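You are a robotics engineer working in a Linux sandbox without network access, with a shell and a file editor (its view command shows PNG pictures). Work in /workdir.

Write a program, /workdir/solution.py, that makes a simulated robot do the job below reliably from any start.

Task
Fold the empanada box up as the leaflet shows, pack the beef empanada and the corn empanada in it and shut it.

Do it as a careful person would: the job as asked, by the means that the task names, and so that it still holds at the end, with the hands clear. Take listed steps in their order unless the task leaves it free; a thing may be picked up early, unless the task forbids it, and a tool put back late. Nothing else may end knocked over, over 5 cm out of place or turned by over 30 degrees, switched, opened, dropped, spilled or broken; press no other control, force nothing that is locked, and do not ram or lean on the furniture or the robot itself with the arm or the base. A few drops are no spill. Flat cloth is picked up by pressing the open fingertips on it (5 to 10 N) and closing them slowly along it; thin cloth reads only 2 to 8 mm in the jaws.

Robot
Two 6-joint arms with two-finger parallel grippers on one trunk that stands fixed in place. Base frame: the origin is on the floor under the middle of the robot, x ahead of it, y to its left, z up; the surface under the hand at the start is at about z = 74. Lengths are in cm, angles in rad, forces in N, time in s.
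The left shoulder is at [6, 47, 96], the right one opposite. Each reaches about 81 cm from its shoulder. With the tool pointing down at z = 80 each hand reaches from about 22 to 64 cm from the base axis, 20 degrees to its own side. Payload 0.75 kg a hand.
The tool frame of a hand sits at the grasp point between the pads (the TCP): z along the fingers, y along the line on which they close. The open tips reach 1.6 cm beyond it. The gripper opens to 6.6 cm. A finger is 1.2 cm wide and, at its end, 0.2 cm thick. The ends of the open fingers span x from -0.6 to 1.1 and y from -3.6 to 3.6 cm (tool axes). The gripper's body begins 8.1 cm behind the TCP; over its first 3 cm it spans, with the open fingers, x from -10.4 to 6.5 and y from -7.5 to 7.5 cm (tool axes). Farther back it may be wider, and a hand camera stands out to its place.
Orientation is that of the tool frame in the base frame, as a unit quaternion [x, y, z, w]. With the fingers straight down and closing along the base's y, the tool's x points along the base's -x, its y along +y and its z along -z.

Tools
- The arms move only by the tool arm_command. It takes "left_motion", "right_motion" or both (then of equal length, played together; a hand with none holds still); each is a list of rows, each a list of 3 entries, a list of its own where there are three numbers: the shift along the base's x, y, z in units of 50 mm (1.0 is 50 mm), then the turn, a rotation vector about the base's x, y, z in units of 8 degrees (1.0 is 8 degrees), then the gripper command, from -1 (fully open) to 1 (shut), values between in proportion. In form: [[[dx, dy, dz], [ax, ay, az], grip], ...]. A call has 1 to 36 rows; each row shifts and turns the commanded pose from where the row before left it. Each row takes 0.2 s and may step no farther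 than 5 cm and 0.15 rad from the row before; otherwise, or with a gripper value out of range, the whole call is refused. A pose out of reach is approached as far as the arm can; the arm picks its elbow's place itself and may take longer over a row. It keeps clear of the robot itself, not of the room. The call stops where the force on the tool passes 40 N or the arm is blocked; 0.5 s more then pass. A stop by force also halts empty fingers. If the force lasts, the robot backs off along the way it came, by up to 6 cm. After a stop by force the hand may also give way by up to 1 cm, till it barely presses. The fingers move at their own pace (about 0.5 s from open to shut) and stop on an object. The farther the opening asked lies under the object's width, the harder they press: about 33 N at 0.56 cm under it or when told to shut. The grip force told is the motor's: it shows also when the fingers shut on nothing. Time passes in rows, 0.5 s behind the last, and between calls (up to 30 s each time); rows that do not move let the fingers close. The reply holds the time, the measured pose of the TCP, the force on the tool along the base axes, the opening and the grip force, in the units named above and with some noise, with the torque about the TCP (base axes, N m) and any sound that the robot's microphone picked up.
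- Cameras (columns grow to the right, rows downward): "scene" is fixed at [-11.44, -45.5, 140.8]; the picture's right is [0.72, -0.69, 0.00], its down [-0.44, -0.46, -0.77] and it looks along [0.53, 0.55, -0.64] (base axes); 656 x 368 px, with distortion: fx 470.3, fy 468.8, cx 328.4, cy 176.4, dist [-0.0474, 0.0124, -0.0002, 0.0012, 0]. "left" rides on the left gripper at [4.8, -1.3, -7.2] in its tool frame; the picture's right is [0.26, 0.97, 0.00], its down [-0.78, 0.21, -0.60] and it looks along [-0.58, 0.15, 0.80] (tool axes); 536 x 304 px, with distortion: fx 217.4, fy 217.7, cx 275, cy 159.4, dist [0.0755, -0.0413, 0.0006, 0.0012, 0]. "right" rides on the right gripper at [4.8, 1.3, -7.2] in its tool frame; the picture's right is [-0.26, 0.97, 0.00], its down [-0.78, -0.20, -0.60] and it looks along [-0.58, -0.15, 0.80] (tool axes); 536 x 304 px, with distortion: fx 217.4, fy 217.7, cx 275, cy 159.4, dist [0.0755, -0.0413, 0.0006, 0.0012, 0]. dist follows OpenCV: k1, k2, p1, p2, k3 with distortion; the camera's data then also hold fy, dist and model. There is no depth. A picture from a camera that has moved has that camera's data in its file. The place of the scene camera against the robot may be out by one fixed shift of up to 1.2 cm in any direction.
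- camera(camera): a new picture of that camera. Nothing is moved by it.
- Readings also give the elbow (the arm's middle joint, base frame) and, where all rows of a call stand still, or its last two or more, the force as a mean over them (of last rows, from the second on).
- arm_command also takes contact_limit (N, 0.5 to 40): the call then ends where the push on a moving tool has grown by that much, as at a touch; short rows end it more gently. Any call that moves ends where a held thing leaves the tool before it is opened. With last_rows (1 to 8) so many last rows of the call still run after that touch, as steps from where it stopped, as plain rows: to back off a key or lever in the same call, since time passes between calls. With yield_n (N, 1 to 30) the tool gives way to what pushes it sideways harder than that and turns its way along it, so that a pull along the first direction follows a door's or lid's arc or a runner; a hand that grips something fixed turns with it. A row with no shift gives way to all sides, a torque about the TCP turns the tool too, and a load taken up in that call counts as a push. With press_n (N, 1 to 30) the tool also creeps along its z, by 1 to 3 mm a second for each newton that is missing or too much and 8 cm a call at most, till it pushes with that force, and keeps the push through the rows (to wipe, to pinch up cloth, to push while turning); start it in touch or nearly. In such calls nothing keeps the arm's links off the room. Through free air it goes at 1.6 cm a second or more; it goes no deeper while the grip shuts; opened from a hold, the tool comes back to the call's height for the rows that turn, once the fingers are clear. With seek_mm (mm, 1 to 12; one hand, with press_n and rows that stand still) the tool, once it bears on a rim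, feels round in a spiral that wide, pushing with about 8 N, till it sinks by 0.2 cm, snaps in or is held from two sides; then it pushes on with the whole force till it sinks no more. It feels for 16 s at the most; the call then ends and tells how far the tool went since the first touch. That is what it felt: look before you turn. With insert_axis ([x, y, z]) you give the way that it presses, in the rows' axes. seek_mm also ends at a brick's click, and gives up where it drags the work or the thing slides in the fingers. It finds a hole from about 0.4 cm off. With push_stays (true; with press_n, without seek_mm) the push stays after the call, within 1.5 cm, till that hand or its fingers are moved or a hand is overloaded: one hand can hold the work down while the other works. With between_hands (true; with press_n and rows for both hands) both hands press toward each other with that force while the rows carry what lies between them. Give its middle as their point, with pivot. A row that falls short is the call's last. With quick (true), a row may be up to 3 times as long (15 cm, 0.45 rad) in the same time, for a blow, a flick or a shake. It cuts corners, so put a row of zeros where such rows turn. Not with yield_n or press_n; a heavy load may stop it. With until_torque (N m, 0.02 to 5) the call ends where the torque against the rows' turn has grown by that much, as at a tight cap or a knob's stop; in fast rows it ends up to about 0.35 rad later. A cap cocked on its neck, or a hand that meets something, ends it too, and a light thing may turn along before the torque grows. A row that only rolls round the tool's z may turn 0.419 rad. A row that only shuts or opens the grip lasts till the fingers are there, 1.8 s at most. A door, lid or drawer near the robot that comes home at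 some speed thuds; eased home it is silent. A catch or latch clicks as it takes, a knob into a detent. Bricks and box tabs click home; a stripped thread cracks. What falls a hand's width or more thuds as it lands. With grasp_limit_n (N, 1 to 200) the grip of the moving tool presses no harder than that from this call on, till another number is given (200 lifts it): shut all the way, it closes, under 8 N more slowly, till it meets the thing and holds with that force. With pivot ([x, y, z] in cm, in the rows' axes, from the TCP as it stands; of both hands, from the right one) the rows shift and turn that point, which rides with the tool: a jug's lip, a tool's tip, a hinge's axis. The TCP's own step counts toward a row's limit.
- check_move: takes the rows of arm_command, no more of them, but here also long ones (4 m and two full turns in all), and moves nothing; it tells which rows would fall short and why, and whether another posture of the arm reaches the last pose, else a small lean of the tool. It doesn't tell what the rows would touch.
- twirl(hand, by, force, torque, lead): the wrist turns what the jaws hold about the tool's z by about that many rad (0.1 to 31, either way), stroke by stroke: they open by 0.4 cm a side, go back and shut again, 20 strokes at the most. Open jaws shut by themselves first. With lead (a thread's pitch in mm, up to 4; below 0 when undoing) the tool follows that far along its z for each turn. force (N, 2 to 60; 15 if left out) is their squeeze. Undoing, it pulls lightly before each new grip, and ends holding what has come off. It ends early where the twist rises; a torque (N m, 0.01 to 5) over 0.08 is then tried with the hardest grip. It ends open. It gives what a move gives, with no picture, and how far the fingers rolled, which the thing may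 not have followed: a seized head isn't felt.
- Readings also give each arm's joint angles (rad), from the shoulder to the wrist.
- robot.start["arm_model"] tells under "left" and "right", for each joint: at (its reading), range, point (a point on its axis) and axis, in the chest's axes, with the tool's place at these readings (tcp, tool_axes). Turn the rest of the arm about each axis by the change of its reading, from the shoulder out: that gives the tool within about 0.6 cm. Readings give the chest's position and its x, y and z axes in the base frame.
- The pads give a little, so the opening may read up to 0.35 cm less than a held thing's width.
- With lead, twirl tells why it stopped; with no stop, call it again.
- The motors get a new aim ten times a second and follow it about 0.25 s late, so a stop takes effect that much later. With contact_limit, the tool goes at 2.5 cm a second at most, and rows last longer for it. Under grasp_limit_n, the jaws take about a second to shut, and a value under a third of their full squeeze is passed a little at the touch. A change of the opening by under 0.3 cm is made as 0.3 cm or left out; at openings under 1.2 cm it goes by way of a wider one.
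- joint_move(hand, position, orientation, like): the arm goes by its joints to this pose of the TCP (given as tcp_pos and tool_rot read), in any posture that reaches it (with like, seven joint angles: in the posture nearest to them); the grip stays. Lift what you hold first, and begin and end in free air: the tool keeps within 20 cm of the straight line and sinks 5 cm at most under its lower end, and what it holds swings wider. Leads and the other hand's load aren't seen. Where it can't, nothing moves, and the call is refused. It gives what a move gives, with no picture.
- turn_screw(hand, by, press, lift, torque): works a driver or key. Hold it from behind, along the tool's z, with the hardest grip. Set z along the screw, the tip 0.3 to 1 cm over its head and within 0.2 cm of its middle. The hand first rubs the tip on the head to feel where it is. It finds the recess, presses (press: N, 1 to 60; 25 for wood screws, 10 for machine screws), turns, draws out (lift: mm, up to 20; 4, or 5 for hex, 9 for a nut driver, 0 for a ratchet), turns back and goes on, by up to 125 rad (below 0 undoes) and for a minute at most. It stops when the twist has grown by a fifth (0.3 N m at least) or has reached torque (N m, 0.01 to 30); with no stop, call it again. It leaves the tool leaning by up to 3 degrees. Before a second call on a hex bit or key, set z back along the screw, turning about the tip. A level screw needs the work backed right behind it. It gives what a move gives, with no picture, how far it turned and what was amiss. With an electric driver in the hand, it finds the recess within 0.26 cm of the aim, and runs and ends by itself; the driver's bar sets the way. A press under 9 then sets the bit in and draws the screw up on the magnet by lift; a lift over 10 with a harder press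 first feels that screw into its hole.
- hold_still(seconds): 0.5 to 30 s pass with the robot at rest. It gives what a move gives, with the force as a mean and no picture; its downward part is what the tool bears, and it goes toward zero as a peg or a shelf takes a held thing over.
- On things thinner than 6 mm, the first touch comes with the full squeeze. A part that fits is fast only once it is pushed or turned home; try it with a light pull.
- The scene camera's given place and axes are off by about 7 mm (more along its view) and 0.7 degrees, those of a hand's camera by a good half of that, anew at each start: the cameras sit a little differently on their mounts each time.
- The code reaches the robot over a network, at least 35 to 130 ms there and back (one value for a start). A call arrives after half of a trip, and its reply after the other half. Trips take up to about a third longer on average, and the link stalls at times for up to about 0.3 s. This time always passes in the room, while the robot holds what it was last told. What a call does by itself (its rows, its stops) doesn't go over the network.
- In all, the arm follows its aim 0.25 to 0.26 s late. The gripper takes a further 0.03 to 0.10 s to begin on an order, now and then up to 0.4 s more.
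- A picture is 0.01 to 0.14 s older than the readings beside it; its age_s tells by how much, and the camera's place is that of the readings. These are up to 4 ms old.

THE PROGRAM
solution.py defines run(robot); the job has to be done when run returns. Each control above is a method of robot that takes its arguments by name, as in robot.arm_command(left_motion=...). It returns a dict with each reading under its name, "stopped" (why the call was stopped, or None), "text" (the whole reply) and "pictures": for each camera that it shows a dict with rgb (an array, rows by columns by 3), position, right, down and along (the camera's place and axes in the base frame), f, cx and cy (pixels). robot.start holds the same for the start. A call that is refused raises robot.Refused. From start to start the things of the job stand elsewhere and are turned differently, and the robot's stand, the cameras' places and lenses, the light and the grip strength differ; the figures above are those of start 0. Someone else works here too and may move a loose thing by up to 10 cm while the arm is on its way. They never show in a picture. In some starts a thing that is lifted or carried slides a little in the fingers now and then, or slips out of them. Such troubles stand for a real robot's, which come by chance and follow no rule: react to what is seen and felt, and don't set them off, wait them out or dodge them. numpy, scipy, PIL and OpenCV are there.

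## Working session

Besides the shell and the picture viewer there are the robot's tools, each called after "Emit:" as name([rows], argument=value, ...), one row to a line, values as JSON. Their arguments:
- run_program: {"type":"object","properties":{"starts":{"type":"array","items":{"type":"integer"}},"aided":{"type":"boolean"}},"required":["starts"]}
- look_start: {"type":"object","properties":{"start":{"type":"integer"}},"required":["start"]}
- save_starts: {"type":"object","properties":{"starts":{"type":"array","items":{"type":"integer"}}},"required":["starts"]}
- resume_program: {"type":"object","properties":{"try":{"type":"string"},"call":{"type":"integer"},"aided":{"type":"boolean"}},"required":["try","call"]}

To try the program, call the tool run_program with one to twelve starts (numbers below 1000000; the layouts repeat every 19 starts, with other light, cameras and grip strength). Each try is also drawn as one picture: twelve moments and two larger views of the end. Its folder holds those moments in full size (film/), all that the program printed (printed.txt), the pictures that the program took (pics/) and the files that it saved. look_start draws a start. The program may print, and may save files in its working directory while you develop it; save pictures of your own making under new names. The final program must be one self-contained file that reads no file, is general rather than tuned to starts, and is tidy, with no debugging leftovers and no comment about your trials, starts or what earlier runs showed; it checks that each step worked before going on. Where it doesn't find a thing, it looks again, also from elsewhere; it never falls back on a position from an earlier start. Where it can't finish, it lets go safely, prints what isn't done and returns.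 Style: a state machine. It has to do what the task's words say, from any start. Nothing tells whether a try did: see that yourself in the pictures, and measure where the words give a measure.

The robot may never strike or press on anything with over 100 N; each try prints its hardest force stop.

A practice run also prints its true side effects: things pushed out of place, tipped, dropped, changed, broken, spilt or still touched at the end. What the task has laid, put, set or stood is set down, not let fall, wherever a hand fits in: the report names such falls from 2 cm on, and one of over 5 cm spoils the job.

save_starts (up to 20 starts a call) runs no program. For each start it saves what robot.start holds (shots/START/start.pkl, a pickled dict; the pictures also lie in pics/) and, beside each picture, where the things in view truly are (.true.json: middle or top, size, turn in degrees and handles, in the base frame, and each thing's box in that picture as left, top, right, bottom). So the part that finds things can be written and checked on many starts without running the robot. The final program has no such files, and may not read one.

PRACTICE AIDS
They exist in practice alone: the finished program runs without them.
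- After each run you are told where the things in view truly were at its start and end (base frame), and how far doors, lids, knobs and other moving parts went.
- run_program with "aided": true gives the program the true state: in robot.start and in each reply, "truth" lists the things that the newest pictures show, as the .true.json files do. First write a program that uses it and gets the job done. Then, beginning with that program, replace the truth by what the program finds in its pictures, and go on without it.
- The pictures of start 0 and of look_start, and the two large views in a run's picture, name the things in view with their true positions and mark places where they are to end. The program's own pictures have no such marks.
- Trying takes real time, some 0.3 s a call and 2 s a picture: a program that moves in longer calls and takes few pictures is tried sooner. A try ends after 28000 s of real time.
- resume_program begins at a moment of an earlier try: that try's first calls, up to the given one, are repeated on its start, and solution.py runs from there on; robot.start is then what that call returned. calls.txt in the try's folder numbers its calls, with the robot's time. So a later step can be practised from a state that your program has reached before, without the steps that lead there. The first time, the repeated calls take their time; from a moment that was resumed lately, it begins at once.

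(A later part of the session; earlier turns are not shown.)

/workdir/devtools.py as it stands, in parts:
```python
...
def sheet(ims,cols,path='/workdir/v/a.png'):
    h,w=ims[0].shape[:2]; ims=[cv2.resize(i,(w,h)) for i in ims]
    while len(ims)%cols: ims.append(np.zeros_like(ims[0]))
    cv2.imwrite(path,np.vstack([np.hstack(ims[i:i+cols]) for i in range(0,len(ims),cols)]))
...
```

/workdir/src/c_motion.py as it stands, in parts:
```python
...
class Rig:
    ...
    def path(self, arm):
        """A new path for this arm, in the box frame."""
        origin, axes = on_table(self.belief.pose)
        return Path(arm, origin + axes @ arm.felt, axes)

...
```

Emit:
run_program(starts=[4,8,11,13,15,16,17,18], aided=true)

```text
start 4: the program ran to its end; ended at 1723 s after 525 calls; force stops 0; side effects: none; picture: runs/071_start4/film.png
truly, at the start (base frame, cm): empanada box middle [29.1, 23.6, 74.1], turned 155.0 degrees; beef empanada middle [44.6, -14.3, 76.1], turned -31.0 degrees; empanada box inside top [29.0, 23.5, 74.3], turned 155.0 degrees; corn empanada middle [38.4, -22.1, 76.1], turned -46.0 degrees; empanada box left back ear middle [34.4, 10.3, 74.1], turned to 0.0 degrees (shut 90.0, open 0.0); empanada box back wall middle [24.9, 14.6, 74.1], turned to -0.0 degrees (shut 90.0, open 0.0); empanada box left side middle [38.5, 19.3, 74.1], turned to 0.0 degrees (shut 90.0, open 0.0); empanada box left lid wing middle [29.4, 1.9, 74.1], turned to 0.0 degrees (shut 90.0, open 0.0); empanada box lid middle [21.0, 6.1, 74.1], turned to 0.0 degrees (shut 90.0, open 0.0); empanada box left front ear middle [42.8, 28.5, 74.1], turned to -0.0 degrees (shut 90.0, open 0.0); empanada box front wall middle [33.3, 32.6, 74.1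], turned to -0.0 degrees (shut 90.0, open 0.0); empanada box right side middle [19.6, 28.0, 74.1], turned to 0.0 degrees (shut 90.0, open 0.0); empanada box lid flap middle [17.2, -2.0, 74.1], turned to 0.0 degrees (shut 90.0, open 0.0); empanada box wall top middle [34.3, 35.0, 74.1], turned to -0.0 degrees (shut 90.0, open 0.0); serving board middle [41.5, -18.2, 74.4], turned -38.0 degrees; empanada box inner wall middle [35.4, 37.3, 74.1], turned to 0.0 degrees (shut 90.0, open 0.0)
truly, at the end (base frame, cm): empanada box inside top [35.2, 8.1, 74.3], turned 3.0 degrees; serving board middle [41.5, -18.2, 74.4], turned -38.0 degrees; empanada box back wall middle [34.7, 15.6, 76.4], turned to 89.1 degrees (shut 90.0, open 0.0); empanada box lid middle [35.1, 8.5, 78.3], turned to 93.5 degrees (shut 90.0, open 0.0); empanada box left lid wing middle [27.7, 7.9, 76.6], turned to 96.9 degrees (shut 90.0, open 0.0); empanada box left side middle [27.0, 7.5, 76.4], turned to 89.5 degrees (shut 90.0, open 0.0); empanada box right side middle [43.3, 8.5, 76.4], turned to 89.6 degrees (shut 90.0, open 0.0); empanada box leaflet middle [64.4, 22.7, 87.3], turned -83.0 degrees
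truly, parts that move: empanada box left back ear turns from 90 (shut) to 0 (open) degrees: 0 at the start, -5 to 150.2 on the way, 89.5 at the end; empanada box back wall turns from 90 (shut) to 0 (open) degrees: -0 at the start, -1.2 to 90.6 on the way, 89.1 at the end; empanada box left side turns from 90 (shut) to 0 (open) degrees: 0 at the start, 0 to 137.8 on the way, 89.5 at the end; empanada box left lid wing turns from 90 (shut) to 0 (open) degrees: 0 at the start, 0 to 172 on the way, 96.9 at the end; empanada box lid turns from 90 (shut) to 0 (open) degrees: 0 at the start, -0.2 to 96.7 on the way, 93.5 at the end; empanada box left front ear turns from 90 (shut) to 0 (open) degrees: -0 at the start, -4.7 to 121.3 on the way, 89.6 at the end; empanada box front wall turns from 90 (shut) to 0 (open) degrees: -0 at the start, -3 to 91.5 on the way, 89.4 at the end; empanada box right side turns from 90 (shut) to 0 (open) degrees: 0 at the start, 0 to 138.8 on the way, 89.6 at the end
The box is folded, packed and shut.

start 8: the program ran to its end; ended at 1711 s after 541 calls; force stops 0; side effects: none; picture: runs/071_start8/film.png
truly, at the start (base frame, cm): empanada box middle [32.3, 15.6, 74.1], turned 173.0 degrees; beef empanada middle [40.8, -30.0, 76.1], turned -97.0 degrees; empanada box inside top [32.3, 15.5, 74.3], turned 173.0 degrees; corn empanada middle [31.1, -27.6, 76.1], turned -112.0 degrees; serving board middle [35.9, -28.8, 74.4], turned -104.0 degrees; empanada box back wall middle [31.1, 5.8, 74.1], turned to -0.0 degrees (shut 90.0, open 0.0); empanada box lid middle [29.9, -3.5, 74.1], turned to 0.0 degrees (shut 90.0, open 0.0); empanada box right back ear middle [20.8, 7.2, 74.1], turned to 0.0 degrees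 (shut 90.0, open 0.0); empanada box right lid wing middle [20.5, -2.6, 74.1], turned to 0.0 degrees (shut 90.0, open 0.0); empanada box left back ear middle [41.4, 4.6, 74.1], turned to 0.0 degrees (shut 90.0, open 0.0); empanada box left lid wing middle [39.2, -5.0, 74.1], turned to 0.0 degrees (shut 90.0, open 0.0); empanada box lid flap middle [28.7, -12.4, 74.1], turned to 0.0 degrees (shut 90.0, open 0.0); empanada box right side middle [22.0, 17.0, 74.1], turned to 0.0 degrees (shut 90.0, open 0.0); empanada box left side middle [42.7, 14.3, 74.1], turned to 0.0 degrees (shut 90.0, open 0.0); empanada box front wall middle [33.6, 25.5, 74.1], turned to -0.0 degrees (shut 90.0, open 0.0); empanada box right front ear middle [23.3, 27.1, 74.1], turned to -0.0 degrees (shut 90.0, open 0.0)
truly, at the end (base frame, cm): serving board middle [35.9, -28.8, 74.4], turned -104.0 degrees; empanada box back wall middle [33.9, 16.4, 76.4], turned to 87.9 degrees (shut 90.0, open 0.0); empanada box lid middle [34.3, 9.3, 78.4], turned to 94.1 degrees (shut 90.0, open 0.0); empanada box left lid wing middle [26.8, 8.7, 76.7], turned to 95.7 degrees (shut 90.0, open 0.0); empanada box left side middle [26.2, 8.2, 76.4], turned to 89.5 degrees (shut 90.0, open 0.0); empanada box right side middle [42.5, 9.2, 76.4], turned to 89.5 degrees (shut 90.0, open 0.0)
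truly, parts that move: empanada box back wall turns from 90 (shut) to 0 (open) degrees: -0 at the start, -1.9 to 90.6 on the way, 87.9 at the end; empanada box lid turns from 90 (shut) to 0 (open) degrees: 0 at the start, -0.1 to 97.3 on the way, 94.1 at the end; empanada box right back ear turns from 90 (shut) to 0 (open) degrees: 0 at the start, -8.2 to 150.1 on the way, 90.3 at the end; empanada box right lid wing turns from 90 (shut) to 0 (open) degrees: 0 at the start, 0 to 172 on the way, 95.5 at the end; empanada box left back ear turns from 90 (shut) to 0 (open) degrees: 0 at the start, -3.3 to 149.9 on the way, 89.4 at the end; empanada box left lid wing turns from 90 (shut) to 0 (open) degrees: 0 at the start, 0 to 172 on the way, 95.7 at the end; empanada box lid flap turns from 90 (shut) to 0 (open) degrees: 0 at the start, -1.1 to 112.5 on the way, 85.7 at the end; empanada box right side turns from 90 (shut) to 0 (open) degrees: 0 at the start, 0 to 139.4 on the way, 89.5 at the end
flap: out of the right arm's reach
The box is folded, packed and shut.

start 11: the program ran to its end; ended at 2009 s after 643 calls; force stops 0; side effects: none; picture: runs/071_start11/film.png
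truly, at the start (base frame, cm): empanada box middle [34.3, 28.8, 74.1], turned 170.0 degrees; beef empanada middle [36.3, -13.6, 76.1], turned 6.0 degrees; empanada box inside top [34.2, 28.6, 74.3], turned 170.0 degrees; corn empanada middle [36.1, -23.6, 76.1], turned -9.0 degrees; empanada box left side middle [44.5, 27.0, 74.1], turned to 0.0 degrees (shut 90.0, open 0.0); empanada box left front ear middle [46.2, 37.0, 74.1], turned to -0.0 degrees (shut 90.0, open 0.0); empanada box front wall middle [36.0, 38.6, 74.1], turned to -0.0 degrees (shut 90.0, open 0.0); empanada box wall top middle [36.4, 41.1, 74.1], turned to -0.0 degrees (shut 90.0, open 0.0); empanada box inner wall middle [36.8, 43.6, 74.1], turned to 0.0 degrees (shut 90.0, open 0.0); empanada box leaflet middle [65.1, 33.3, 87.3], turned -88.0 degrees; empanada box left back ear middle [42.8, 17.3, 74.1], turned to 0.0 degrees (shut 90.0, open 0.0); empanada box back wall middle [32.6, 19.0, 74.1], turned to -0.0 degrees (shut 90.0, open 0.0); empanada box lid flap middle [29.4, 0.9, 74.1], turned to 0.0 degrees (shut 90.0, open 0.0); empanada box right side middle [24.0, 30.5, 74.1], turned to 0.0 degrees (shut 90.0, open 0.0); empanada box right front ear middle [25.8, 40.6, 74.1], turned to -0.0 degrees (shut 90.0, open 0.0); serving board middle [36.2, -18.6, 74.4], turned -1.0 degrees
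truly, at the end (base frame, cm): serving board middle [36.2, -18.6, 74.4], turned -1.0 degrees; empanada box left back ear middle [29.6, 15.8, 76.4], turned to 89.4 degrees (shut 90.0, open 0.0); empanada box back wall middle [35.2, 16.5, 76.4], turned to 87.3 degrees (shut 90.0, open 0.0); empanada box lid middle [35.6, 9.5, 78.5], turned to 94.1 degrees (shut 90.0, open 0.0); empanada box left lid wing middle [28.1, 8.8, 76.8], turned to 96.1 degrees (shut 90.0, open 0.0); empanada box left side middle [27.5, 8.3, 76.4], turned to 89.7 degrees (shut 90.0, open 0.0); empanada box leaflet middle [65.1, 33.3, 87.3], turned -88.0 degrees; empanada box right side middle [43.8, 9.2, 76.4], turned to 89.4 degrees (shut 90.0, open 0.0)
truly, parts that move: empanada box left side turns from 90 (shut) to 0 (open) degrees: 0 at the start, 0 to 138.6 on the way, 89.7 at the end; empanada box left front ear turns from 90 (shut) to 0 (open) degrees: -0 at the start, -5.8 to 122.7 on the way, 89.6 at the end; empanada box front wall turns from 90 (shut) to 0 (open) degrees: -0 at the start, -0.1 to 90.6 on the way, 89.4 at the end; empanada box wall top turns from 90 (shut) to 0 (open) degrees: -0 at the start, -0.4 to 107.7 on the way, 81.1 at the end; empanada box inner wall turns from 90 (shut) to 0 (open) degrees: 0 at the start, 0 to 107.7 on the way, 97.9 at the end; empanada box left back ear turns from 90 (shut) to 0 (open) degrees: 0 at the start, -6.5 to 150 on the way, 89.4 at the end; empanada box back wall turns from 90 (shut) to 0 (open) degrees: -0 at the start, -2 to 90.6 on the way, 87.3 at the end; empanada box lid flap turns from 90 (shut) to 0 (open) degrees: 0 at the start, -12.5 to 117.5 on the way, 85.5 at the end
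front: the box is not where it was
wings: the box is not where it was
pack: stopped in row 4 (right hand): the held thing left the tool; the commanded pose is now the measured one
pack: stopped in row 4 (right hand): the held thing left the tool; the commanded pose is now the measured one
pack: stopped in row 4 (right hand): the held thing left the tool; the commanded pose is now the measured one
The box is folded, packed and shut.

start 13: the program ran to its end; ended at 1701 s after 539 calls; force stops 0; side effects: none; picture: runs/071_start13/film.png
truly, at the start (base frame, cm): empanada box middle [36.5, 21.0, 74.1], turned 174.0 degrees; beef empanada middle [42.7, -19.6, 76.1], turned 0.0 degrees; empanada box inside top [36.5, 20.9, 74.3], turned 174.0 degrees; corn empanada middle [41.5, -29.6, 76.1], turned -15.0 degrees; empanada box back wall middle [35.4, 11.2, 74.1], turned to -0.0 degrees (shut 90.0, open 0.0); empanada box lid middle [34.3, 1.8, 74.1], turned to 0.0 degrees (shut 90.0, open 0.0); empanada box right back ear middle [25.1, 12.4, 74.1], turned to 0.0 degrees (shut 90.0, open 0.0); empanada box right lid wing middle [24.9, 2.6, 74.1], turned to 0.0 degrees (shut 90.0, open 0.0); empanada box left back ear middle [45.7, 10.1, 74.1], turned to 0.0 degrees (shut 90.0, open 0.0); empanada box left lid wing middle [43.6, 0.5, 74.1], turned to 0.0 degrees (shut 90.0, open 0.0); empanada box right side middle [26.1, 22.2, 74.1], turned to 0.0 degrees (shut 90.0, open 0.0); empanada box lid flap middle [33.3, -7.1, 74.1], turned to 0.0 degrees (shut 90.0, open 0.0); empanada box left side middle [46.8, 19.9, 74.1], turned to 0.0 degrees (shut 90.0, open 0.0); serving board middle [42.1, -24.6, 74.4], turned -7.0 degrees; empanada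 box front wall middle [37.6, 30.9, 74.1], turned to -0.0 degrees (shut 90.0, open 0.0); empanada box right front ear middle [27.3, 32.3, 74.1], turned to -0.0 degrees (shut 90.0, open 0.0)
truly, at the end (base frame, cm): empanada box middle [34.4, 9.2, 74.1], turned -4.0 degrees; serving board middle [42.1, -24.6, 74.4], turned -7.0 degrees; empanada box back wall middle [34.9, 16.9, 76.4], turned to 87.4 degrees (shut 90.0, open 0.0); empanada box lid middle [34.5, 9.9, 78.4], turned to 94.4 degrees (shut 90.0, open 0.0); empanada box left lid wing middle [27.0, 10.1, 76.7], turned to 96.9 degrees (shut 90.0, open 0.0); empanada box left side middle [26.2, 9.7, 76.4], turned to 89.4 degrees (shut 90.0, open 0.0); empanada box right side middle [42.6, 8.6, 76.4], turned to 89.4 degrees (shut 90.0, open 0.0)
truly, parts that move: empanada box back wall turns from 90 (shut) to 0 (open) degrees: -0 at the start, -1.9 to 90.5 on the way, 87.4 at the end; empanada box lid turns from 90 (shut) to 0 (open) degrees: 0 at the start, -0.2 to 97.6 on the way, 94.4 at the end; empanada box right back ear turns from 90 (shut) to 0 (open) degrees: 0 at the start, -0.1 to 150.4 on the way, 89.6 at the end; empanada box right lid wing turns from 90 (shut) to 0 (open) degrees: 0 at the start, 0 to 172 on the way, 96.2 at the end; empanada box left back ear turns from 90 (shut) to 0 (open) degrees: 0 at the start, -2.3 to 150.1 on the way, 89.5 at the end; empanada box left lid wing turns from 90 (shut) to 0 (open) degrees: 0 at the start, 0 to 172 on the way, 96.9 at the end; empanada box right side turns from 90 (shut) to 0 (open) degrees: 0 at the start, 0 to 133.3 on the way, 89.4 at the end; empanada box lid flap turns from 90 (shut) to 0 (open) degrees: 0 at the start, 0 to 111.6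 on the way, 85.3 at the end
The box is folded, packed and shut.

start 15: the program ran to its end; ended at 1856 s after 579 calls; force stops 0; side effects: none; picture: runs/071_start15/film.png
truly, at the start (base frame, cm): empanada box middle [38.0, 11.0, 74.1], turned -9.0 degrees; beef empanada middle [51.8, -19.4, 76.1], turned -90.0 degrees; empanada box inside top [38.0, 11.1, 74.3], turned -9.0 degrees; corn empanada middle [41.9, -18.2, 76.1], turned -105.0 degrees; empanada box left side middle [27.7, 12.7, 74.1], turned to 0.0 degrees (shut 90.0, open 0.0); empanada box front wall middle [36.4, 1.2, 74.1], turned to -0.0 degrees (shut 90.0, open 0.0); empanada box inner wall middle [35.5, -3.9, 74.1], turned to 0.0 degrees (shut 90.0, open 0.0); empanada box back wall middle [39.6, 20.8, 74.1], turned to -0.0 degrees (shut 90.0, open 0.0); empanada box left front ear middle [26.1, 2.6, 74.1], turned to -0.0 degrees (shut 90.0, open 0.0); empanada box left back ear middle [29.3, 22.4, 74.1], turned to 0.0 degrees (shut 90.0, open 0.0); empanada box wall top middle [36.0, -1.4, 74.1], turned to -0.0 degrees (shut 90.0, open 0.0); serving board middle [46.9, -18.8, 74.4], turned -97.0 degrees; empanada box right side middle [48.3, 9.3, 74.1], turned to 0.0 degrees (shut 90.0, open 0.0); empanada box right front ear middle [46.6, -0.8, 74.1], turned to -0.0 degrees (shut 90.0, open 0.0); empanada box right back ear middle [49.8, 19.0, 74.1], turned to 0.0 degrees (shut 90.0, open 0.0); empanada box lid middle [41.1, 30.0, 74.1], turned to 0.0 degrees (shut 90.0, open 0.0)
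truly, at the end (base frame, cm): empanada box left back ear middle [30.5, 15.9, 76.4], turned to 89.4 degrees (shut 90.0, open 0.0); empanada box back wall middle [36.1, 16.2, 76.4], turned to 87.3 degrees (shut 90.0, open 0.0); serving board middle [46.9, -18.8, 74.4], turned -97.0 degrees; empanada box lid middle [35.8, 9.1, 78.5], turned to 93.6 degrees (shut 90.0, open 0.0); empanada box left lid wing middle [28.3, 9.1, 76.8], turned to 96.1 degrees (shut 90.0, open 0.0); empanada box left side middle [27.6, 8.7, 76.4], turned to 89.4 degrees (shut 90.0, open 0.0); empanada box right side middle [44.0, 8.1, 76.4], turned to 89.5 degrees (shut 90.0, open 0.0); empanada box wall top middle [35.5, 1.0, 78.7], turned to 81.4 degrees (shut 90.0, open 0.0)
truly, parts that move: empanada box left side turns from 90 (shut) to 0 (open) degrees: 0 at the start, 0 to 136.6 on the way, 89.4 at the end; empanada box front wall turns from 90 (shut) to 0 (open) degrees: -0 at the start, -0 to 90.6 on the way, 89.4 at the end; empanada box inner wall turns from 90 (shut) to 0 (open) degrees: 0 at the start, 0 to 111.3 on the way, 97.6 at the end; empanada box back wall turns from 90 (shut) to 0 (open) degrees: -0 at the start, -2.9 to 90.6 on the way, 87.3 at the end; empanada box left front ear turns from 90 (shut) to 0 (open) degrees: -0 at the start, -4.6 to 121.4 on the way, 89.6 at the end; empanada box left back ear turns from 90 (shut) to 0 (open) degrees: 0 at the start, -4.5 to 151.1 on the way, 89.4 at the end; empanada box wall top turns from 90 (shut) to 0 (open) degrees: -0 at the start, -2.3 to 110.9 on the way, 81.4 at the end; empanada box right side turns from 90 (shut) to 0 (open) degrees: 0 at the start, 0 to 139.8 on the way, 89.5 at the end
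front: the box is not where it was
front: the box is not where it was
lid: the box is not where it was
wings: the box is not where it was
pack: the empanada is not between the fingers
The box is folded, packed and shut.

start 16: the program ran to its end; ended at 1710 s after 521 calls; force stops 0; side effects: none; picture: runs/071_start16/film.png
truly, at the start (base frame, cm): empanada box middle [30.7, 17.9, 74.1], turned 1.0 degrees; beef empanada middle [30.8, -34.4, 76.1], turned 169.0 degrees; empanada box inside top [30.7, 18.0, 74.3], turned 1.0 degrees; corn empanada middle [33.8, -24.9, 76.1], turned 154.0 degrees; empanada box front wall middle [30.8, 7.9, 74.1], turned to -0.0 degrees (shut 90.0, open 0.0); empanada box wall top middle [30.8, 5.3, 74.1], turned to -0.0 degrees (shut 90.0, open 0.0); empanada box right front ear middle [41.2, 7.8, 74.1], turned to -0.0 degrees (shut 90.0, open 0.0); empanada box inner wall middle [30.8, 2.8, 74.1], turned to 0.0 degrees (shut 90.0, open 0.0); empanada box right side middle [41.1, 18.0, 74.1], turned to 0.0 degrees (shut 90.0, open 0.0); empanada box left front ear middle [20.4, 7.6, 74.1], turned to -0.0 degrees (shut 90.0, open 0.0); serving board middle [32.3, -29.6, 74.4], turned 162.0 degrees; empanada box left side middle [20.3, 17.7, 74.1], turned to 0.0 degrees (shut 90.0, open 0.0); empanada box back wall middle [30.6, 27.8, 74.1], turned to -0.0 degrees (shut 90.0, open 0.0); empanada box right back ear middle [41.0, 27.8, 74.1], turned to 0.0 degrees (shut 90.0, open 0.0); empanada box left back ear middle [20.2, 27.6, 74.1], turned to 0.0 degrees (shut 90.0, open 0.0); empanada box lid middle [30.5, 37.2, 74.1], turned to 0.0 degrees (shut 90.0, open 0.0)
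truly, at the end (base frame, cm): serving board middle [32.3, -29.6, 74.4], turned 162.0 degrees; empanada box back wall middle [34.4, 18.7, 76.4], turned to 87.2 degrees (shut 90.0, open 0.0); empanada box lid middle [34.9, 11.6, 78.6], turned to 92.8 degrees (shut 90.0, open 0.0); empanada box left lid wing middle [27.4, 10.9, 76.9], turned to 96.2 degrees (shut 90.0, open 0.0); empanada box left side middle [26.8, 10.4, 76.4], turned to 89.5 degrees (shut 90.0, open 0.0); empanada box right side middle [43.1, 11.4, 76.4], turned to 89.1 degrees (shut 90.0, open 0.0)
truly, parts that move: empanada box front wall turns from 90 (shut) to 0 (open) degrees: -0 at the start, -1.2 to 90.6 on the way, 89.4 at the end; empanada box wall top turns from 90 (shut) to 0 (open) degrees: -0 at the start, -0.7 to 105.7 on the way, 80.7 at the end; empanada box right front ear turns from 90 (shut) to 0 (open) degrees: -0 at the start, -2.9 to 123.1 on the way, 89.6 at the end; empanada box inner wall turns from 90 (shut) to 0 (open) degrees: 0 at the start, 0 to 108.4 on the way, 98.3 at the end; empanada box right side turns from 90 (shut) to 0 (open) degrees: 0 at the start, 0 to 135.8 on the way, 89.1 at the end; empanada box left front ear turns from 90 (shut) to 0 (open) degrees: -0 at the start, -3.7 to 121.8 on the way, 89.6 at the end; empanada box left side turns from 90 (shut) to 0 (open) degrees: 0 at the start, 0 to 137.3 on the way, 89.5 at the end; empanada box back wall turns from 90 (shut) to 0 (open) degrees: -0 at the start, -2.2 to 90.6 on the way, 87.2 at the end
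The box is folded, packed and shut.

start 17: the program ran to its end; ended at 1848 s after 598 calls; force stops 1, the hardest at 42 N; side effects: none; picture: runs/071_start17/film.png
truly, at the start (base frame, cm): empanada box middle [41.2, 36.6, 74.1], turned 28.0 degrees; beef empanada middle [46.2, -10.8, 76.1], turned 83.0 degrees; empanada box inside top [41.1, 36.8, 74.3], turned 28.0 degrees; corn empanada middle [55.9, -13.1, 76.1], turned 68.0 degrees; empanada box back wall middle [36.4, 45.4, 74.1], turned to -0.0 degrees (shut 90.0, open 0.0); empanada box right back ear middle [45.6, 50.2, 74.1], turned to 0.0 degrees (shut 90.0, open 0.0); empanada box right side middle [50.3, 41.6, 74.1], turned to 0.0 degrees (shut 90.0, open 0.0); empanada box left back ear middle [27.3, 40.4, 74.1], turned to 0.0 degrees (shut 90.0, open 0.0); empanada box left side middle [32.0, 31.7, 74.1], turned to 0.0 degrees (shut 90.0, open 0.0); empanada box lid middle [32.0, 53.6, 74.1], turned to -0.0 degrees (shut 90.0, open 0.0); empanada box front wall middle [45.9, 27.9, 74.1], turned to -0.0 degrees (shut 90.0, open 0.0); empanada box right lid wing middle [40.1, 58.3, 74.1], turned to 0.0 degrees (shut 90.0, open 0.0); empanada box right front ear middle [55.1, 32.6, 74.1], turned to -0.0 degrees (shut 90.0, open 0.0); empanada box wall top middle [47.1, 25.6, 74.1], turned to -0.0 degrees (shut 90.0, open 0.0); empanada box left lid wing middle [23.6, 49.4, 74.1], turned to 0.0 degrees (shut 90.0, open 0.0); empanada box left front ear middle [36.8, 22.7, 74.1], turned to -0.0 degrees (shut 90.0, open 0.0)
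truly, at the end (base frame, cm): empanada box back wall middle [37.5, 16.8, 76.4], turned to 87.4 degrees (shut 90.0, open 0.0); empanada box left lid wing middle [29.2, 10.4, 76.6], turned to 95.1 degrees (shut 90.0, open 0.0); empanada box left side middle [28.6, 10.0, 76.4], turned to 90.0 degrees (shut 90.0, open 0.0); empanada box lid middle [36.7, 9.8, 78.3], turned to 95.2 degrees (shut 90.0, open 0.0); empanada box right side middle [44.8, 8.3, 76.4], turned to 89.6 degrees (shut 90.0, open 0.0); serving board middle [51.0, -12.0, 74.4], turned 76.0 degrees
truly, parts that move: empanada box back wall turns from 90 (shut) to 0 (open) degrees: -0 at the start, -1.2 to 90.5 on the way, 87.4 at the end; empanada box right back ear turns from 90 (shut) to 0 (open) degrees: 0 at the start, -2.3 to 149.9 on the way, 89.4 at the end; empanada box right side turns from 90 (shut) to 0 (open) degrees: 0 at the start, 0 to 136.4 on the way, 89.6 at the end; empanada box left back ear turns from 90 (shut) to 0 (open) degrees: 0 at the start, -6.2 to 150.2 on the way, 89.4 at the end; empanada box left side turns from 90 (shut) to 0 (open) degrees: 0 at the start, 0 to 137.4 on the way, 90 at the end; empanada box lid turns from 90 (shut) to 0 (open) degrees: -0 at the start, -0.3 to 97.9 on the way, 95.2 at the end; empanada box front wall turns from 90 (shut) to 0 (open) degrees: -0 at the start, -0 to 94.5 on the way, 89.4 at the end; empanada box right lid wing turns from 90 (shut) to 0 (open) degrees: 0 at the start, 0 to 172 on the way, 95.4 at the end
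lid: the box is not where it was
wings: stopped in row 2 (left hand): the force on the tool passed its limit at 42 N (the readings are from after the stop); the commanded pose is now the measured one
wings: the box is not where it was
pack: the box is not where it was
pack: the empanada is not between the fingers
The box is folded, packed and shut.

start 18: the program ran to its end; ended at 2148 s after 727 calls; force stops 1, the hardest at 41 N; side effects: none; picture: runs/071_start18/film.png
truly, at the start (base frame, cm): empanada box middle [38.2, 20.7, 74.1], turned -20.0 degrees; beef empanada middle [32.7, -26.9, 76.1], turned 78.0 degrees; empanada box inside top [38.3, 20.9, 74.3], turned -20.0 degrees; corn empanada middle [42.2, -30.1, 76.1], turned 63.0 degrees; serving board middle [37.4, -28.5, 74.4], turned 71.0 degrees; empanada box front wall middle [34.8, 11.4, 74.1], turned to -0.0 degrees (shut 90.0, open 0.0); empanada box left front ear middle [25.0, 14.7, 74.1], turned to -0.0 degrees (shut 90.0, open 0.0); empanada box wall top middle [33.9, 8.9, 74.1], turned to -0.0 degrees (shut 90.0, open 0.0); empanada box left side middle [28.4, 24.3, 74.1], turned to 0.0 degrees (shut 90.0, open 0.0); empanada box inner wall middle [33.1, 6.5, 74.1], turned to 0.0 degrees (shut 90.0, open 0.0); empanada box right front ear middle [44.5, 7.6, 74.1], turned to -0.0 degrees (shut 90.0, open 0.0); empanada box right side middle [48.0, 17.1, 74.1], turned to 0.0 degrees (shut 90.0, open 0.0); empanada box back wall middle [41.6, 30.0, 74.1], turned to -0.0 degrees (shut 90.0, open 0.0); empanada box left back ear middle [31.9, 33.5, 74.1], turned to 0.0 degrees (shut 90.0, open 0.0); empanada box right back ear middle [51.4, 26.4, 74.1], turned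 to 0.0 degrees (shut 90.0, open 0.0); empanada box lid middle [44.9, 38.8, 74.1], turned to 0.0 degrees (shut 90.0, open 0.0)
truly, at the end (base frame, cm): empanada box middle [35.0, 8.0, 74.1], turned -3.0 degrees; serving board middle [37.4, -28.5, 74.4], turned 71.0 degrees; empanada box left back ear middle [29.8, 15.6, 76.4], turned to 89.4 degrees (shut 90.0, open 0.0); empanada box back wall middle [35.4, 15.7, 76.4], turned to 88.0 degrees (shut 90.0, open 0.0); empanada box left lid wing middle [27.5, 8.8, 76.7], turned to 96.1 degrees (shut 90.0, open 0.0); empanada box lid middle [35.1, 8.6, 78.4], turned to 94.0 degrees (shut 90.0, open 0.0); empanada box left side middle [26.9, 8.4, 76.4], turned to 89.5 degrees (shut 90.0, open 0.0); empanada box right side middle [43.2, 7.6, 76.4], turned to 89.5 degrees (shut 90.0, open 0.0)
truly, parts that move: empanada box front wall turns from 90 (shut) to 0 (open) degrees: -0 at the start, -0.7 to 90.5 on the way, 89.4 at the end; empanada box left front ear turns from 90 (shut) to 0 (open) degrees: -0 at the start, -2 to 121.9 on the way, 89.6 at the end; empanada box wall top turns from 90 (shut) to 0 (open) degrees: -0 at the start, -0.4 to 106.2 on the way, 81.5 at the end; empanada box left side turns from 90 (shut) to 0 (open) degrees: 0 at the start, 0 to 135.5 on the way, 89.5 at the end; empanada box inner wall turns from 90 (shut) to 0 (open) degrees: 0 at the start, 0 to 108.5 on the way, 97.4 at the end; empanada box right front ear turns from 90 (shut) to 0 (open) degrees: -0 at the start, -3.9 to 122.7 on the way, 89.6 at the end; empanada box right side turns from 90 (shut) to 0 (open) degrees: 0 at the start, 0 to 137.5 on the way, 89.5 at the end; empanada box back wall turns from 90 (shut)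 to 0 (open) degrees: -0 at the start, -1.8 to 90.6 on the way, 88 at the end
sides: stopped in row 9 (left hand): the force on the tool passed its limit at 41 N (the readings are from after the stop); the commanded pose is now the measured one
sides: a move fell short
pack: stopped in row 1 (right hand): the held thing left the tool; the commanded pose is now the measured one
pack: stopped in row 4 (right hand): the held thing left the tool; the commanded pose is now the measured one
pack: stopped in row 5 (right hand): the held thing left the tool; the commanded pose is now the measured one
pack: stopped in row 7 (right hand): the held thing left the tool; the commanded pose is now the measured one
The box is folded, packed and shut.
```

```bash
cd /workdir && cat src/i_pack.py && grep -v ' fit \|JUMP\|CHECK_BOX\|let_go' runs/071_start18/log.txt | sed -n '/== [0-9]* pack/,/== [0-9]* shut/p' | sed 's/; the commanded pose is now the measured one//g' | cut -c1-175 | head -70
```

```text
# ---------------------------------------------------------------- packing

PASTRY_HALF, PASTRY_WAIST = vec(4.7, 2.2), 1.1
BOARD_TOP, FLOOR_TOP = 0.8, 2 * HALF
PASTRY_GRIP, CARRY_HEIGHT = 4.0, 6.6


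def in_tray(rig, pose):
    return beyond_rectangle(pose, rig.belief.pose, vec(8.0, 7.5)) < 0


def support(rig, pose):
    """How high above the table a thing rests there."""
    if in_tray(rig, pose):
        return FLOOR_TOP
    return BOARD_TOP * (rig.room.board is not None and beyond_rectangle(pose, rig.room.board, BOARD_HALF) < 0)


def find_pastries(rig, view):
    """Poses (x, y, yaw) of the empanadas that a view shows, the browner one, which is the beef, first."""
    R, eye = rig.belief.camera(view)
    found = []
    for contour in cv2.findContours(view.pastry, cv2.RETR_EXTERNAL, cv2.CHAIN_APPROX_NONE)[0]:
        rays, height = view.rays(contour[:, 0], R), BOARD_TOP
        if len(rays) < 30 or rays[:, 2].max() > -0.2:
            continue
        for _ in range(2):
            rim = (eye + rays * (TABLE + height + PASTRY_WAIST - eye[2]) / rays[:, 2:])[:, :2]
            moments = cv2.moments(cv2.convexHull(rim.astype(np.float32)))
            yaw = 0.5 * np.arctan2(2 * moments['mu11'], moments['mu20'] - moments['mu02'])
            axes = turn_z(yaw)[:2, :2]
            low, high = (rim @ axes).min(0), (rim @ axes).max(0)
            pose = vec(*axes @ (low + high) / 2, yaw)
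            height = support(rig, pose)
        if (np.abs(high - low - 2 * PASTRY_HALF) < (2.4, 1.7)).all() and rig.room.inside_table(pose) > 0:
            inside = cv2.drawContours(np.zeros_like(view.pastry), [contour], 0, 1, -1) > 0
            found.append((np.median(view.pink[inside]), pose))
    return [pose for _, pose in sorted(found, key=lambda pair: -pair[0])]


def well_packed(rig, pose):
    """Whether an empanada lies in the tray clear of where the wings and the flap come down."""
    x, y, _ = rig.on_box(placed(pose, vec([[4.5, 0, 0], [-4.5, 0, 0], [0, 2.1, 0], [0, -2.1, 0]]))).T
    return np.abs(x).max() < 6.8 and y.min() > -5.8 and y.max() < 7.2


class Pack:
    """The right hand takes an empanada by its flanks and sets it down in one half of the tray.

    A way is the tool's lean along the empanada and across it, its side, and the empanada's place and turn in the tray.
    """

    name, home, outcome, watched = 'empanada', Shut.home, {}, None
    BESIDE, BEHIND, SIGHT = 3.2, 0.6, TIP + vec(-2, 0, 9)

    def __init__(self, rig, pastry, halves):
        self.pastry, self.height = pastry, support(rig, pastry)
        ways = [(lean, roll, side, half, end) for lean in (0, 12, -12, 22, -22, 32, -32) for roll in (0, 8, -8, 15, -15)
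                for side in (1, -1) for half in halves for end in (1, -1) if half * end * roll <= 0]
        picks = Poses([tool_keys([(*self.grip(way), TIP, OPEN), (*self.grip(way, 6), TIP, OPEN),
                                  (*self.grip(way), self.SIGHT, OPEN)]) for way in ways])
        places = Poses([tool_keys([(*self.place(way, lift), TIP, OPEN) for lift in (0, 6)]) for way in ways])
        origin, axes = self.frame()
        q = rig.belief.joints('right', origin + picks.p @ axes.T, axes @ picks.R, sag=False)
        balls, card = origin + picks.balls @ axes.T, cKDTree(standing_points(rig.belief.angles))
        body = np.concatenate([rig.clearance(balls), card.query(places.balls)[0]], 1)[:, :, BODY] - RADII[BODY]
        fingers = card.query(rig.on_box(balls))[0] - RADII
        self.ease = np.min([(joint_margin(q).min(1) + 0.01) / 0.07, body.min((1, 2)) / 2, fingers.min((1, 2)) + 0.7], 0)
        self.ways, self.places = ways, places
        self.liking = -vec([abs(way[0]) / 300 + abs(way[1]) / 30 for way in ways])

    def grip(self, way, lift=0.0):
        """The fingertips' place and the tool's axes in the empanada's own frame."""
        lean, roll = rad(way[:2])
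        return ((0.3 + 0.5 * abs(np.sin(lean)) + 2.1 * abs(np.sin(roll)) + lift) * UP,
                turn(roll * EX) @ tool_axes(leaning(EX, way[0]), way[2] * EY))

    def place(self, way, lift=0.0):
        point, R = self.grip(way, lift)
        return point + vec(way[3] * self.BESIDE, self.BEHIND, FLOOR_TOP), turn_z(way[4] * np.pi / 2) @ R

    def stance(self, rig, pose, least=0.0):
        """The best (score, hand, way, no hold) with the box at `pose`; None if all score under `least`."""
        ways = np.flatnonzero(self.ease > least)
        if len(ways) == 0 or abs(wrap(pose[2])) > rad(65):
            return None
        score = np.minimum(np.minimum(self.ease[ways], 1), self.places.comfort(rig, 'right', pose, among=ways))
        best = np.where(score > least, score + self.liking[ways], -np.inf).argmax()
        return (score[best], 'right', self.ways[ways[best]], None) if score[best] > least else None

    def frame(self):
        origin, axes = on_table(self.pastry)
        return origin + self.height * UP, axes

    def take(self, rig, arm, way):
        """Look at the empanada from just above, and grip it gently."""
        (origin, axes), (point, R) = self.frame(), self.grip(way)
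        rig.travel(arm, origin + axes @ (point - R @ self.SIGHT), axes @ R)
        seen = [pose for pose in find_pastries(rig, rig.view(arm.hand)) if norm((pose - self.pastry)[:2]) < 3]
        if not seen or abs(wrap(2 * (seen[0][2] - self.pastry[2]))) > 0.8:
            raise Moved('the empanada is not where it was')
        self.pastry = vec(*seen[0][:2], self.pastry[2] + wrap(2 * (seen[0][2] - self.pastry[2])) / 2)
        rig.play(Path(arm, *self.frame()).to(*self.grip(way, 5), TIP).to(*self.grip(way, 3), step=0.8))
        if rig.wary:
            self.check_place(rig, rig.view(arm.hand))
        rig.play(Path(arm, *self.frame()).to(*self.grip(way, abs(way[1]) / 45), step=0.8))
        rig.squeeze = PASTRY_GRIP
        rig.play(Path(arm, *self.frame()).to(*self.grip(way), gap=0, rows=3).to(rows=7))
        self.check_hold(arm)
        rig.play(Path(arm, *self.frame()).to(*self.grip(way, CARRY_HEIGHT - self.height), step=0.8), holding=True)

    def check_place(self, rig, view):
        """See that the empanada still lies between the fingers, so that neither comes down on it."""
        points = placed(self.pastry, ring(0.55 * PASTRY_HALF) + (self.height + PASTRY_WAIST) * UP)
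        pixels = view.project(points, *rig.belief.camera(view))[0]
        shown = view.sample(view.covered.astype(np.float32), pixels) == 0
        if shown.sum() > 8 and view.sample(view.pastry.astype(np.float32), pixels[shown]).mean() < 0.7:
            raise Moved('the empanada is not between the fingers')

    @staticmethod
    def check_hold(arm):
        if not 2.5 < arm.opening < 5.8:
            raise Trouble('the empanada is not in the fingers')

    def swing(self, rig, arm, way, frame, point, R):
        """Carry the empanada to a pose in a frame, its underside all the way just higher than the walls."""
        goal = rig.belief.joints(arm.hand, frame[0] + frame[1] @ (point - R @ TIP), frame[1] @ R)
        point, R = self.grip(way)
        underside, path = (ring(PASTRY_HALF, 2) - point) @ R + TIP, Path(arm)
        for q in np.linspace(arm.aim_q, goal, 3 + int(np.abs((goal - arm.aim_q) * [28, 28, 22, 12, 12, 10]).max()))[1:]:
            p, R = rig.belief.tool(arm.hand, q)
            path.put(p + R @ TIP + (TABLE + CARRY_HEIGHT - (p + underside @ R.T)[:, 2].min()) * UP, R)
        rig.play(path.to(rows=2), holding=True)
        self.check_hold(arm)

    def set_down(self, rig, arm, way, frame, pose):
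        path = Path(arm, *frame).to(*pose(way, 6)).to(*pose(way, 0.8), step=0.8)
        rig.play(path.to(*pose(way, -0.1), step=0.3).to(rows=2), holding=True)
        rig.play(Path(arm).to(gap=min(arm.opening + 1.2, OPEN), rows=4))
        rig.play(Path(arm, *frame).to(*pose(way, 7), step=1.0).to(gap=OPEN))
        rig.squeeze = FULL_SQUEEZE

    def run(self, rig, hand, way, hold):
        arm = rig.arms[hand]
        park(rig, rig.arms[OTHER[hand]])
        self.take(rig, arm, way)
        try:
            self.swing(rig, arm, way, on_table(rig.belief.pose), *self.place(way, CARRY_HEIGHT - FLOOR_TOP))
            check_box(rig, arm)
        except Trouble:
            self.check_hold(arm)
            self.swing(rig, arm, way, self.frame(), *self.grip(way, CARRY_HEIGHT - self.height))
            self.set_down(rig, arm, way, self.frame(), self.grip)
            raise
        self.set_down(rig, arm, way, on_table(rig.belief.pose), self.place)
== 584 pack t=1812 wall=3268 cpu=226
  587 pastries [([33.2, -26.8], 77), ([42.5, -30.0], 63)] true [([32.7, -26.9, 76.1], 78.0), ([42.2, -30.1, 76.1], 63.0)]
JOB Pack empanada 1.00 right (22, 0, 1, -1, 1) hold None at [35.2, 9.0],-4 cpu0
  591 pastries [([33.3, -27.0], 78), ([42.0, -31.3], 71)] true [([32.7, -26.9, 76.1], 78.0), ([42.2, -30.1, 76.1], 63.0)]
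592 take |r e[-0.1,0.04,0.12] 0.2 F[1,-1,2] | 34.9,9.3,-4 
594 take |r e[-0.06,0.11,0] 0.4 F[-0,0,2] | 34.9,9.3,-4 
595 take |r e[0.05,0.28,-0.07] 0.3 F[0,0,3] o3.36/2 | 34.9,9.3,-4 
596 STOP at key 0 stopped in row 1 (right hand): the held thing left the tool 34.9,9.3,-4 
596 take |r e[0,-0,0] 0.0 F[0,0,-0] o2.01/2 | 34.9,9.3,-4  stopped in row 1 (right hand): the held thing left the tool TROUBLE stopped in row 1 (right hand): the held thing le
!! pack: Trouble stopped in row 1 (right hand): the held thing left the tool @ pack do run take play play play
== 600 pack t=1845 wall=3307 cpu=226
605 INSPECT err[0.2, -0.2],0.4  | 34.9,9.3,-4  cpu1
  610 pastries [] true [([33.4, -25.0, 76.1], 73.0), ([42.2, -30.1, 76.1], 63.0)]
  612 pastries [([34.2, -24.8], 68), ([42.5, -30.0], 63)] true [([33.4, -25.0, 76.1], 73.0), ([42.2, -30.1, 76.1], 63.0)]
JOB Pack empanada 1.00 right (22, 0, 1, -1, 1) hold None at [35.1, 9.1],-4 cpu0
  614 pastries [([33.6, -25.0], 71), ([42.0, -31.2], 71)] true [([33.4, -25.0, 76.1], 73.0), ([42.2, -30.1, 76.1], 63.0)]
615 take |r e[-0.18,0.04,0.02] 0.4 F[-0,-1,1] | 34.9,9.3,-4 
617 take |r e[-0.12,0.04,0.05] 0.3 F[0,-1,2] | 34.9,9.3,-4 
618 take |r e[-0.15,0.12,-0.04] 0.3 F[0,-2,2] o3.48/4 | 34.9,9.3,-4 
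619 STOP at key 3 stopped in row 4 (right hand): the held thing left the tool 34.9,9.3,-4 
619 take |r e[0,0,0] 0.0 F[-0,0,0] o0.33/0 | 34.9,9.3,-4  stopped in row 4 (right hand): the held thing left the tool TROUBLE stopped in row 4 (right hand): the held thing lef
!! pack: Trouble stopped in row 4 (right hand): the held thing left the tool @ pack do run take play play play
== 623 pack t=1891 wall=3358 cpu=228
628 INSPECT err[0.2, -0.1],0.4  | 34.9,9.3,-4  cpu1
  631 pastries [] true [([33.2, -24.9, 76.1], 72.0), ([42.2, -30.1, 76.1], 63.0)]
  633 pastries [([33.1, -24.9], 72), ([42.2, -30.3], 63)] true [([33.2, -24.9, 76.1], 72.0), ([42.2, -30.1, 76.1], 63.0)]
JOB Pack empanada 1.00 right (22, 0, 1, -1, 1) hold None at [35.1, 9.2],-4 cpu0
  635 pastries [([33.7, -24.9], 71), ([42.1, -30.9], 69)] true [([33.2, -24.9, 76.1], 72.0), ([42.2, -30.1, 76.1], 63.0)]
636 take |r e[-0.13,0.04,-0.09] 0.2 F[0,-1,2] | 34.9,9.3,-4 
638 take |r e[-0.04,-0,0.02] 0.4 F[0,-1,2] | 34.9,9.3,-4 
639 STOP at key 5 stopped in row 6 (right hand): the held thing left the tool 34.9,9.3,-4 
640 take |r e[-0.05,0.17,-0.04] 0.5 F[-1,1,-2] o3.09/3 | 34.9,9.3,-4 
641 STOP at key 4 stopped in row 5 (right hand): the held thing left the tool 34.9,9.3,-4 
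641 take |r e[0,-0,0] 0.0 F[1,0,-3] o1.5/0 | 34.9,9.3,-4  stopped in row 5 (right hand): the held thing left the tool TROUBLE stopped in row 5 (right hand): the held thing lef
!! pack: Trouble stopped in row 5 (right hand): the held thing left the tool @ pack do run take play play play
== 645 pack t=1937 wall=3409 cpu=230
650 INSPECT err[0.2, -0.1],0.5  | 34.9,9.3,-4  cpu1
  653 pastries [] true [([34.2, -23.5, 76.1], 72.0), ([42.2, -30.1, 76.1], 63.0)]
  655 pastries [([34.2, -23.6], 73), ([42.2, -30.3], 64)] true [([34.2, -23.5, 76.1], 72.0), ([42.2, -30.1, 76.1], 63.0)]
JOB Pack empanada 1.00 right (22, 0, 1, -1, 1) hold None at [35.1, 9.2],-4 cpu0
  657 pastries [([34.6, -23.6], 71), ([42.5, -30.1], 62)] true [([34.2, -23.5, 76.1], 72.0), ([42.2, -30.1, 76.1], 63.0)]
658 take |r e[-0.27,0.09,-0.03] 0.3 F[0,-1,2] | 34.9,9.3,-4 
660 take |r e[-0.14,-0.06,0.06] 0.4 F[1,-2,2] | 34.9,9.3,-4 
661 take |r e[-0.11,0.22,-0.07] 0.3 F[0,-1,1] o3.45/4 | 34.9,9.3,-4 
662 take |r e[0.05,-0.02,0] 0.3 F[-1,-0,-4] o3.45/4 | 34.9,9.3,-4 
663 swing |r e[0.02,0.05,-0.01] 0.1 F[-4,-7,-0] o3.45/4 | 34.9,9.3,-4 
666 set_down |r e[0.01,0.06,0.03] 0.2 F[0,1,1] o3.45/4 | 34.9,9.3,-4 B=39
667 set_down |r e[0,0.07,-0.01] 0.2 F[-1,-4,3] o4.65/0 | 34.9,9.3,-4 
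668 set_down |r e[-0.01,0.16,0.18] 0.3 F[-0,-1,-3] | 34.9,9.3,-4 
== 668 pack t=1990 wall=3485 cpu=232
  670 pastries [([31.7, 10.0], 89)] true [([31.5, 10.2, 75.6], 87.0), ([42.2, -30.1, 76.1], 63.0)]
  672 pastries [([42.5, -30.0], 64)] true [([31.5, 10.2, 75.6], 87.0), ([42.2, -30.1, 76.1], 63.0)]
JOB Pack empanada 1.00 right (32, 0, -1, 1, 1) hold None at [34.9, 9.1],-3 cpu0
  674 pastries [([42.2, -30.2], 64)] true [([31.5, 10.2, 75.6], 87.0), ([42.2, -30.1, 76.1], 63.0)]
675 take |r e[-0.09,0.38,0.06] 0.5 F[-1,0,2] | 34.9,9.3,-4 
677 take |r e[-0.02,0.37,0.04] 0.6 F[-2,2,2] | 34.9,9.3,-4 
678 take |r e[0.13,0.19,0.04] 0.4 F[-2,2,1] o3.45/3 | 34.9,9.3,-4 
679 STOP at key 6 stopped in row 7 (right hand): the held thing left the tool 34.9,9.3,-4 
679 take |r e[-0,-0,-0] 0.0 F[1,1,-3] o1.89/0 | 34.9,9.3,-4  stopped in row 7 (right hand): the held thing left the tool TROUBLE stopped in row 7 (right hand): the held thing 
!! pack: Trouble stopped in row 7 (right hand): the held thing left the tool @ pack do run take play play play
== 683 pack t=2023 wall=3523 cpu=233
688 INSPECT err[0.2, -0.0],0.5  | 34.9,9.3,-4  cpu1
  691 pastries [([31.6, 10.0], 85)] true [([31.5, 10.2, 75.6], 87.0), ([41.5, -30.8, 76.1], 69.0)]
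  693 pastries [([41.5, -30.9], 68)] true [([31.5, 10.2, 75.6], 87.0), ([41.5, -30.8, 76.1], 69.0)]
JOB Pack empanada 1.00 right (32, 0, -1, 1, 1) hold None at [35.1, 9.3],-4 cpu0
  695 pastries [([41.6, -31.0], 69)] true [([31.5, 10.2, 75.6], 87.0), ([41.5, -30.8, 76.1], 69.0)]
696 take |r e[-0.16,0.39,-0.09] 0.9 F[-1,1,2] | 34.9,9.3,-4 
698 take |r e[0.06,0.44,0.1] 0.7 F[-1,2,2] | 34.9,9.3,-4 
699 take |r e[0.07,0.25,0.03] 0.6 F[-1,2,1] o3.42/4 | 34.9,9.3,-4 
700 take |r e[0.11,0.05,0.15] 0.2 F[0,0,-4] o3.42/4 | 34.9,9.3,-4 
```

```bash
cd /workdir && python3 - <<'E'
import sys; sys.path.insert(0,'/workdir')
from devtools import *
ims=[]
for s in (4,8,11,13,15,16,17,18):
    a=cv2.imread(sorted(glob.glob(f'/workdir/runs/071_start{s}/film/*'))[-1]); ims.append(a[90:350,230:560])
sheet(ims,4)
E
```

```text
(no output)
```

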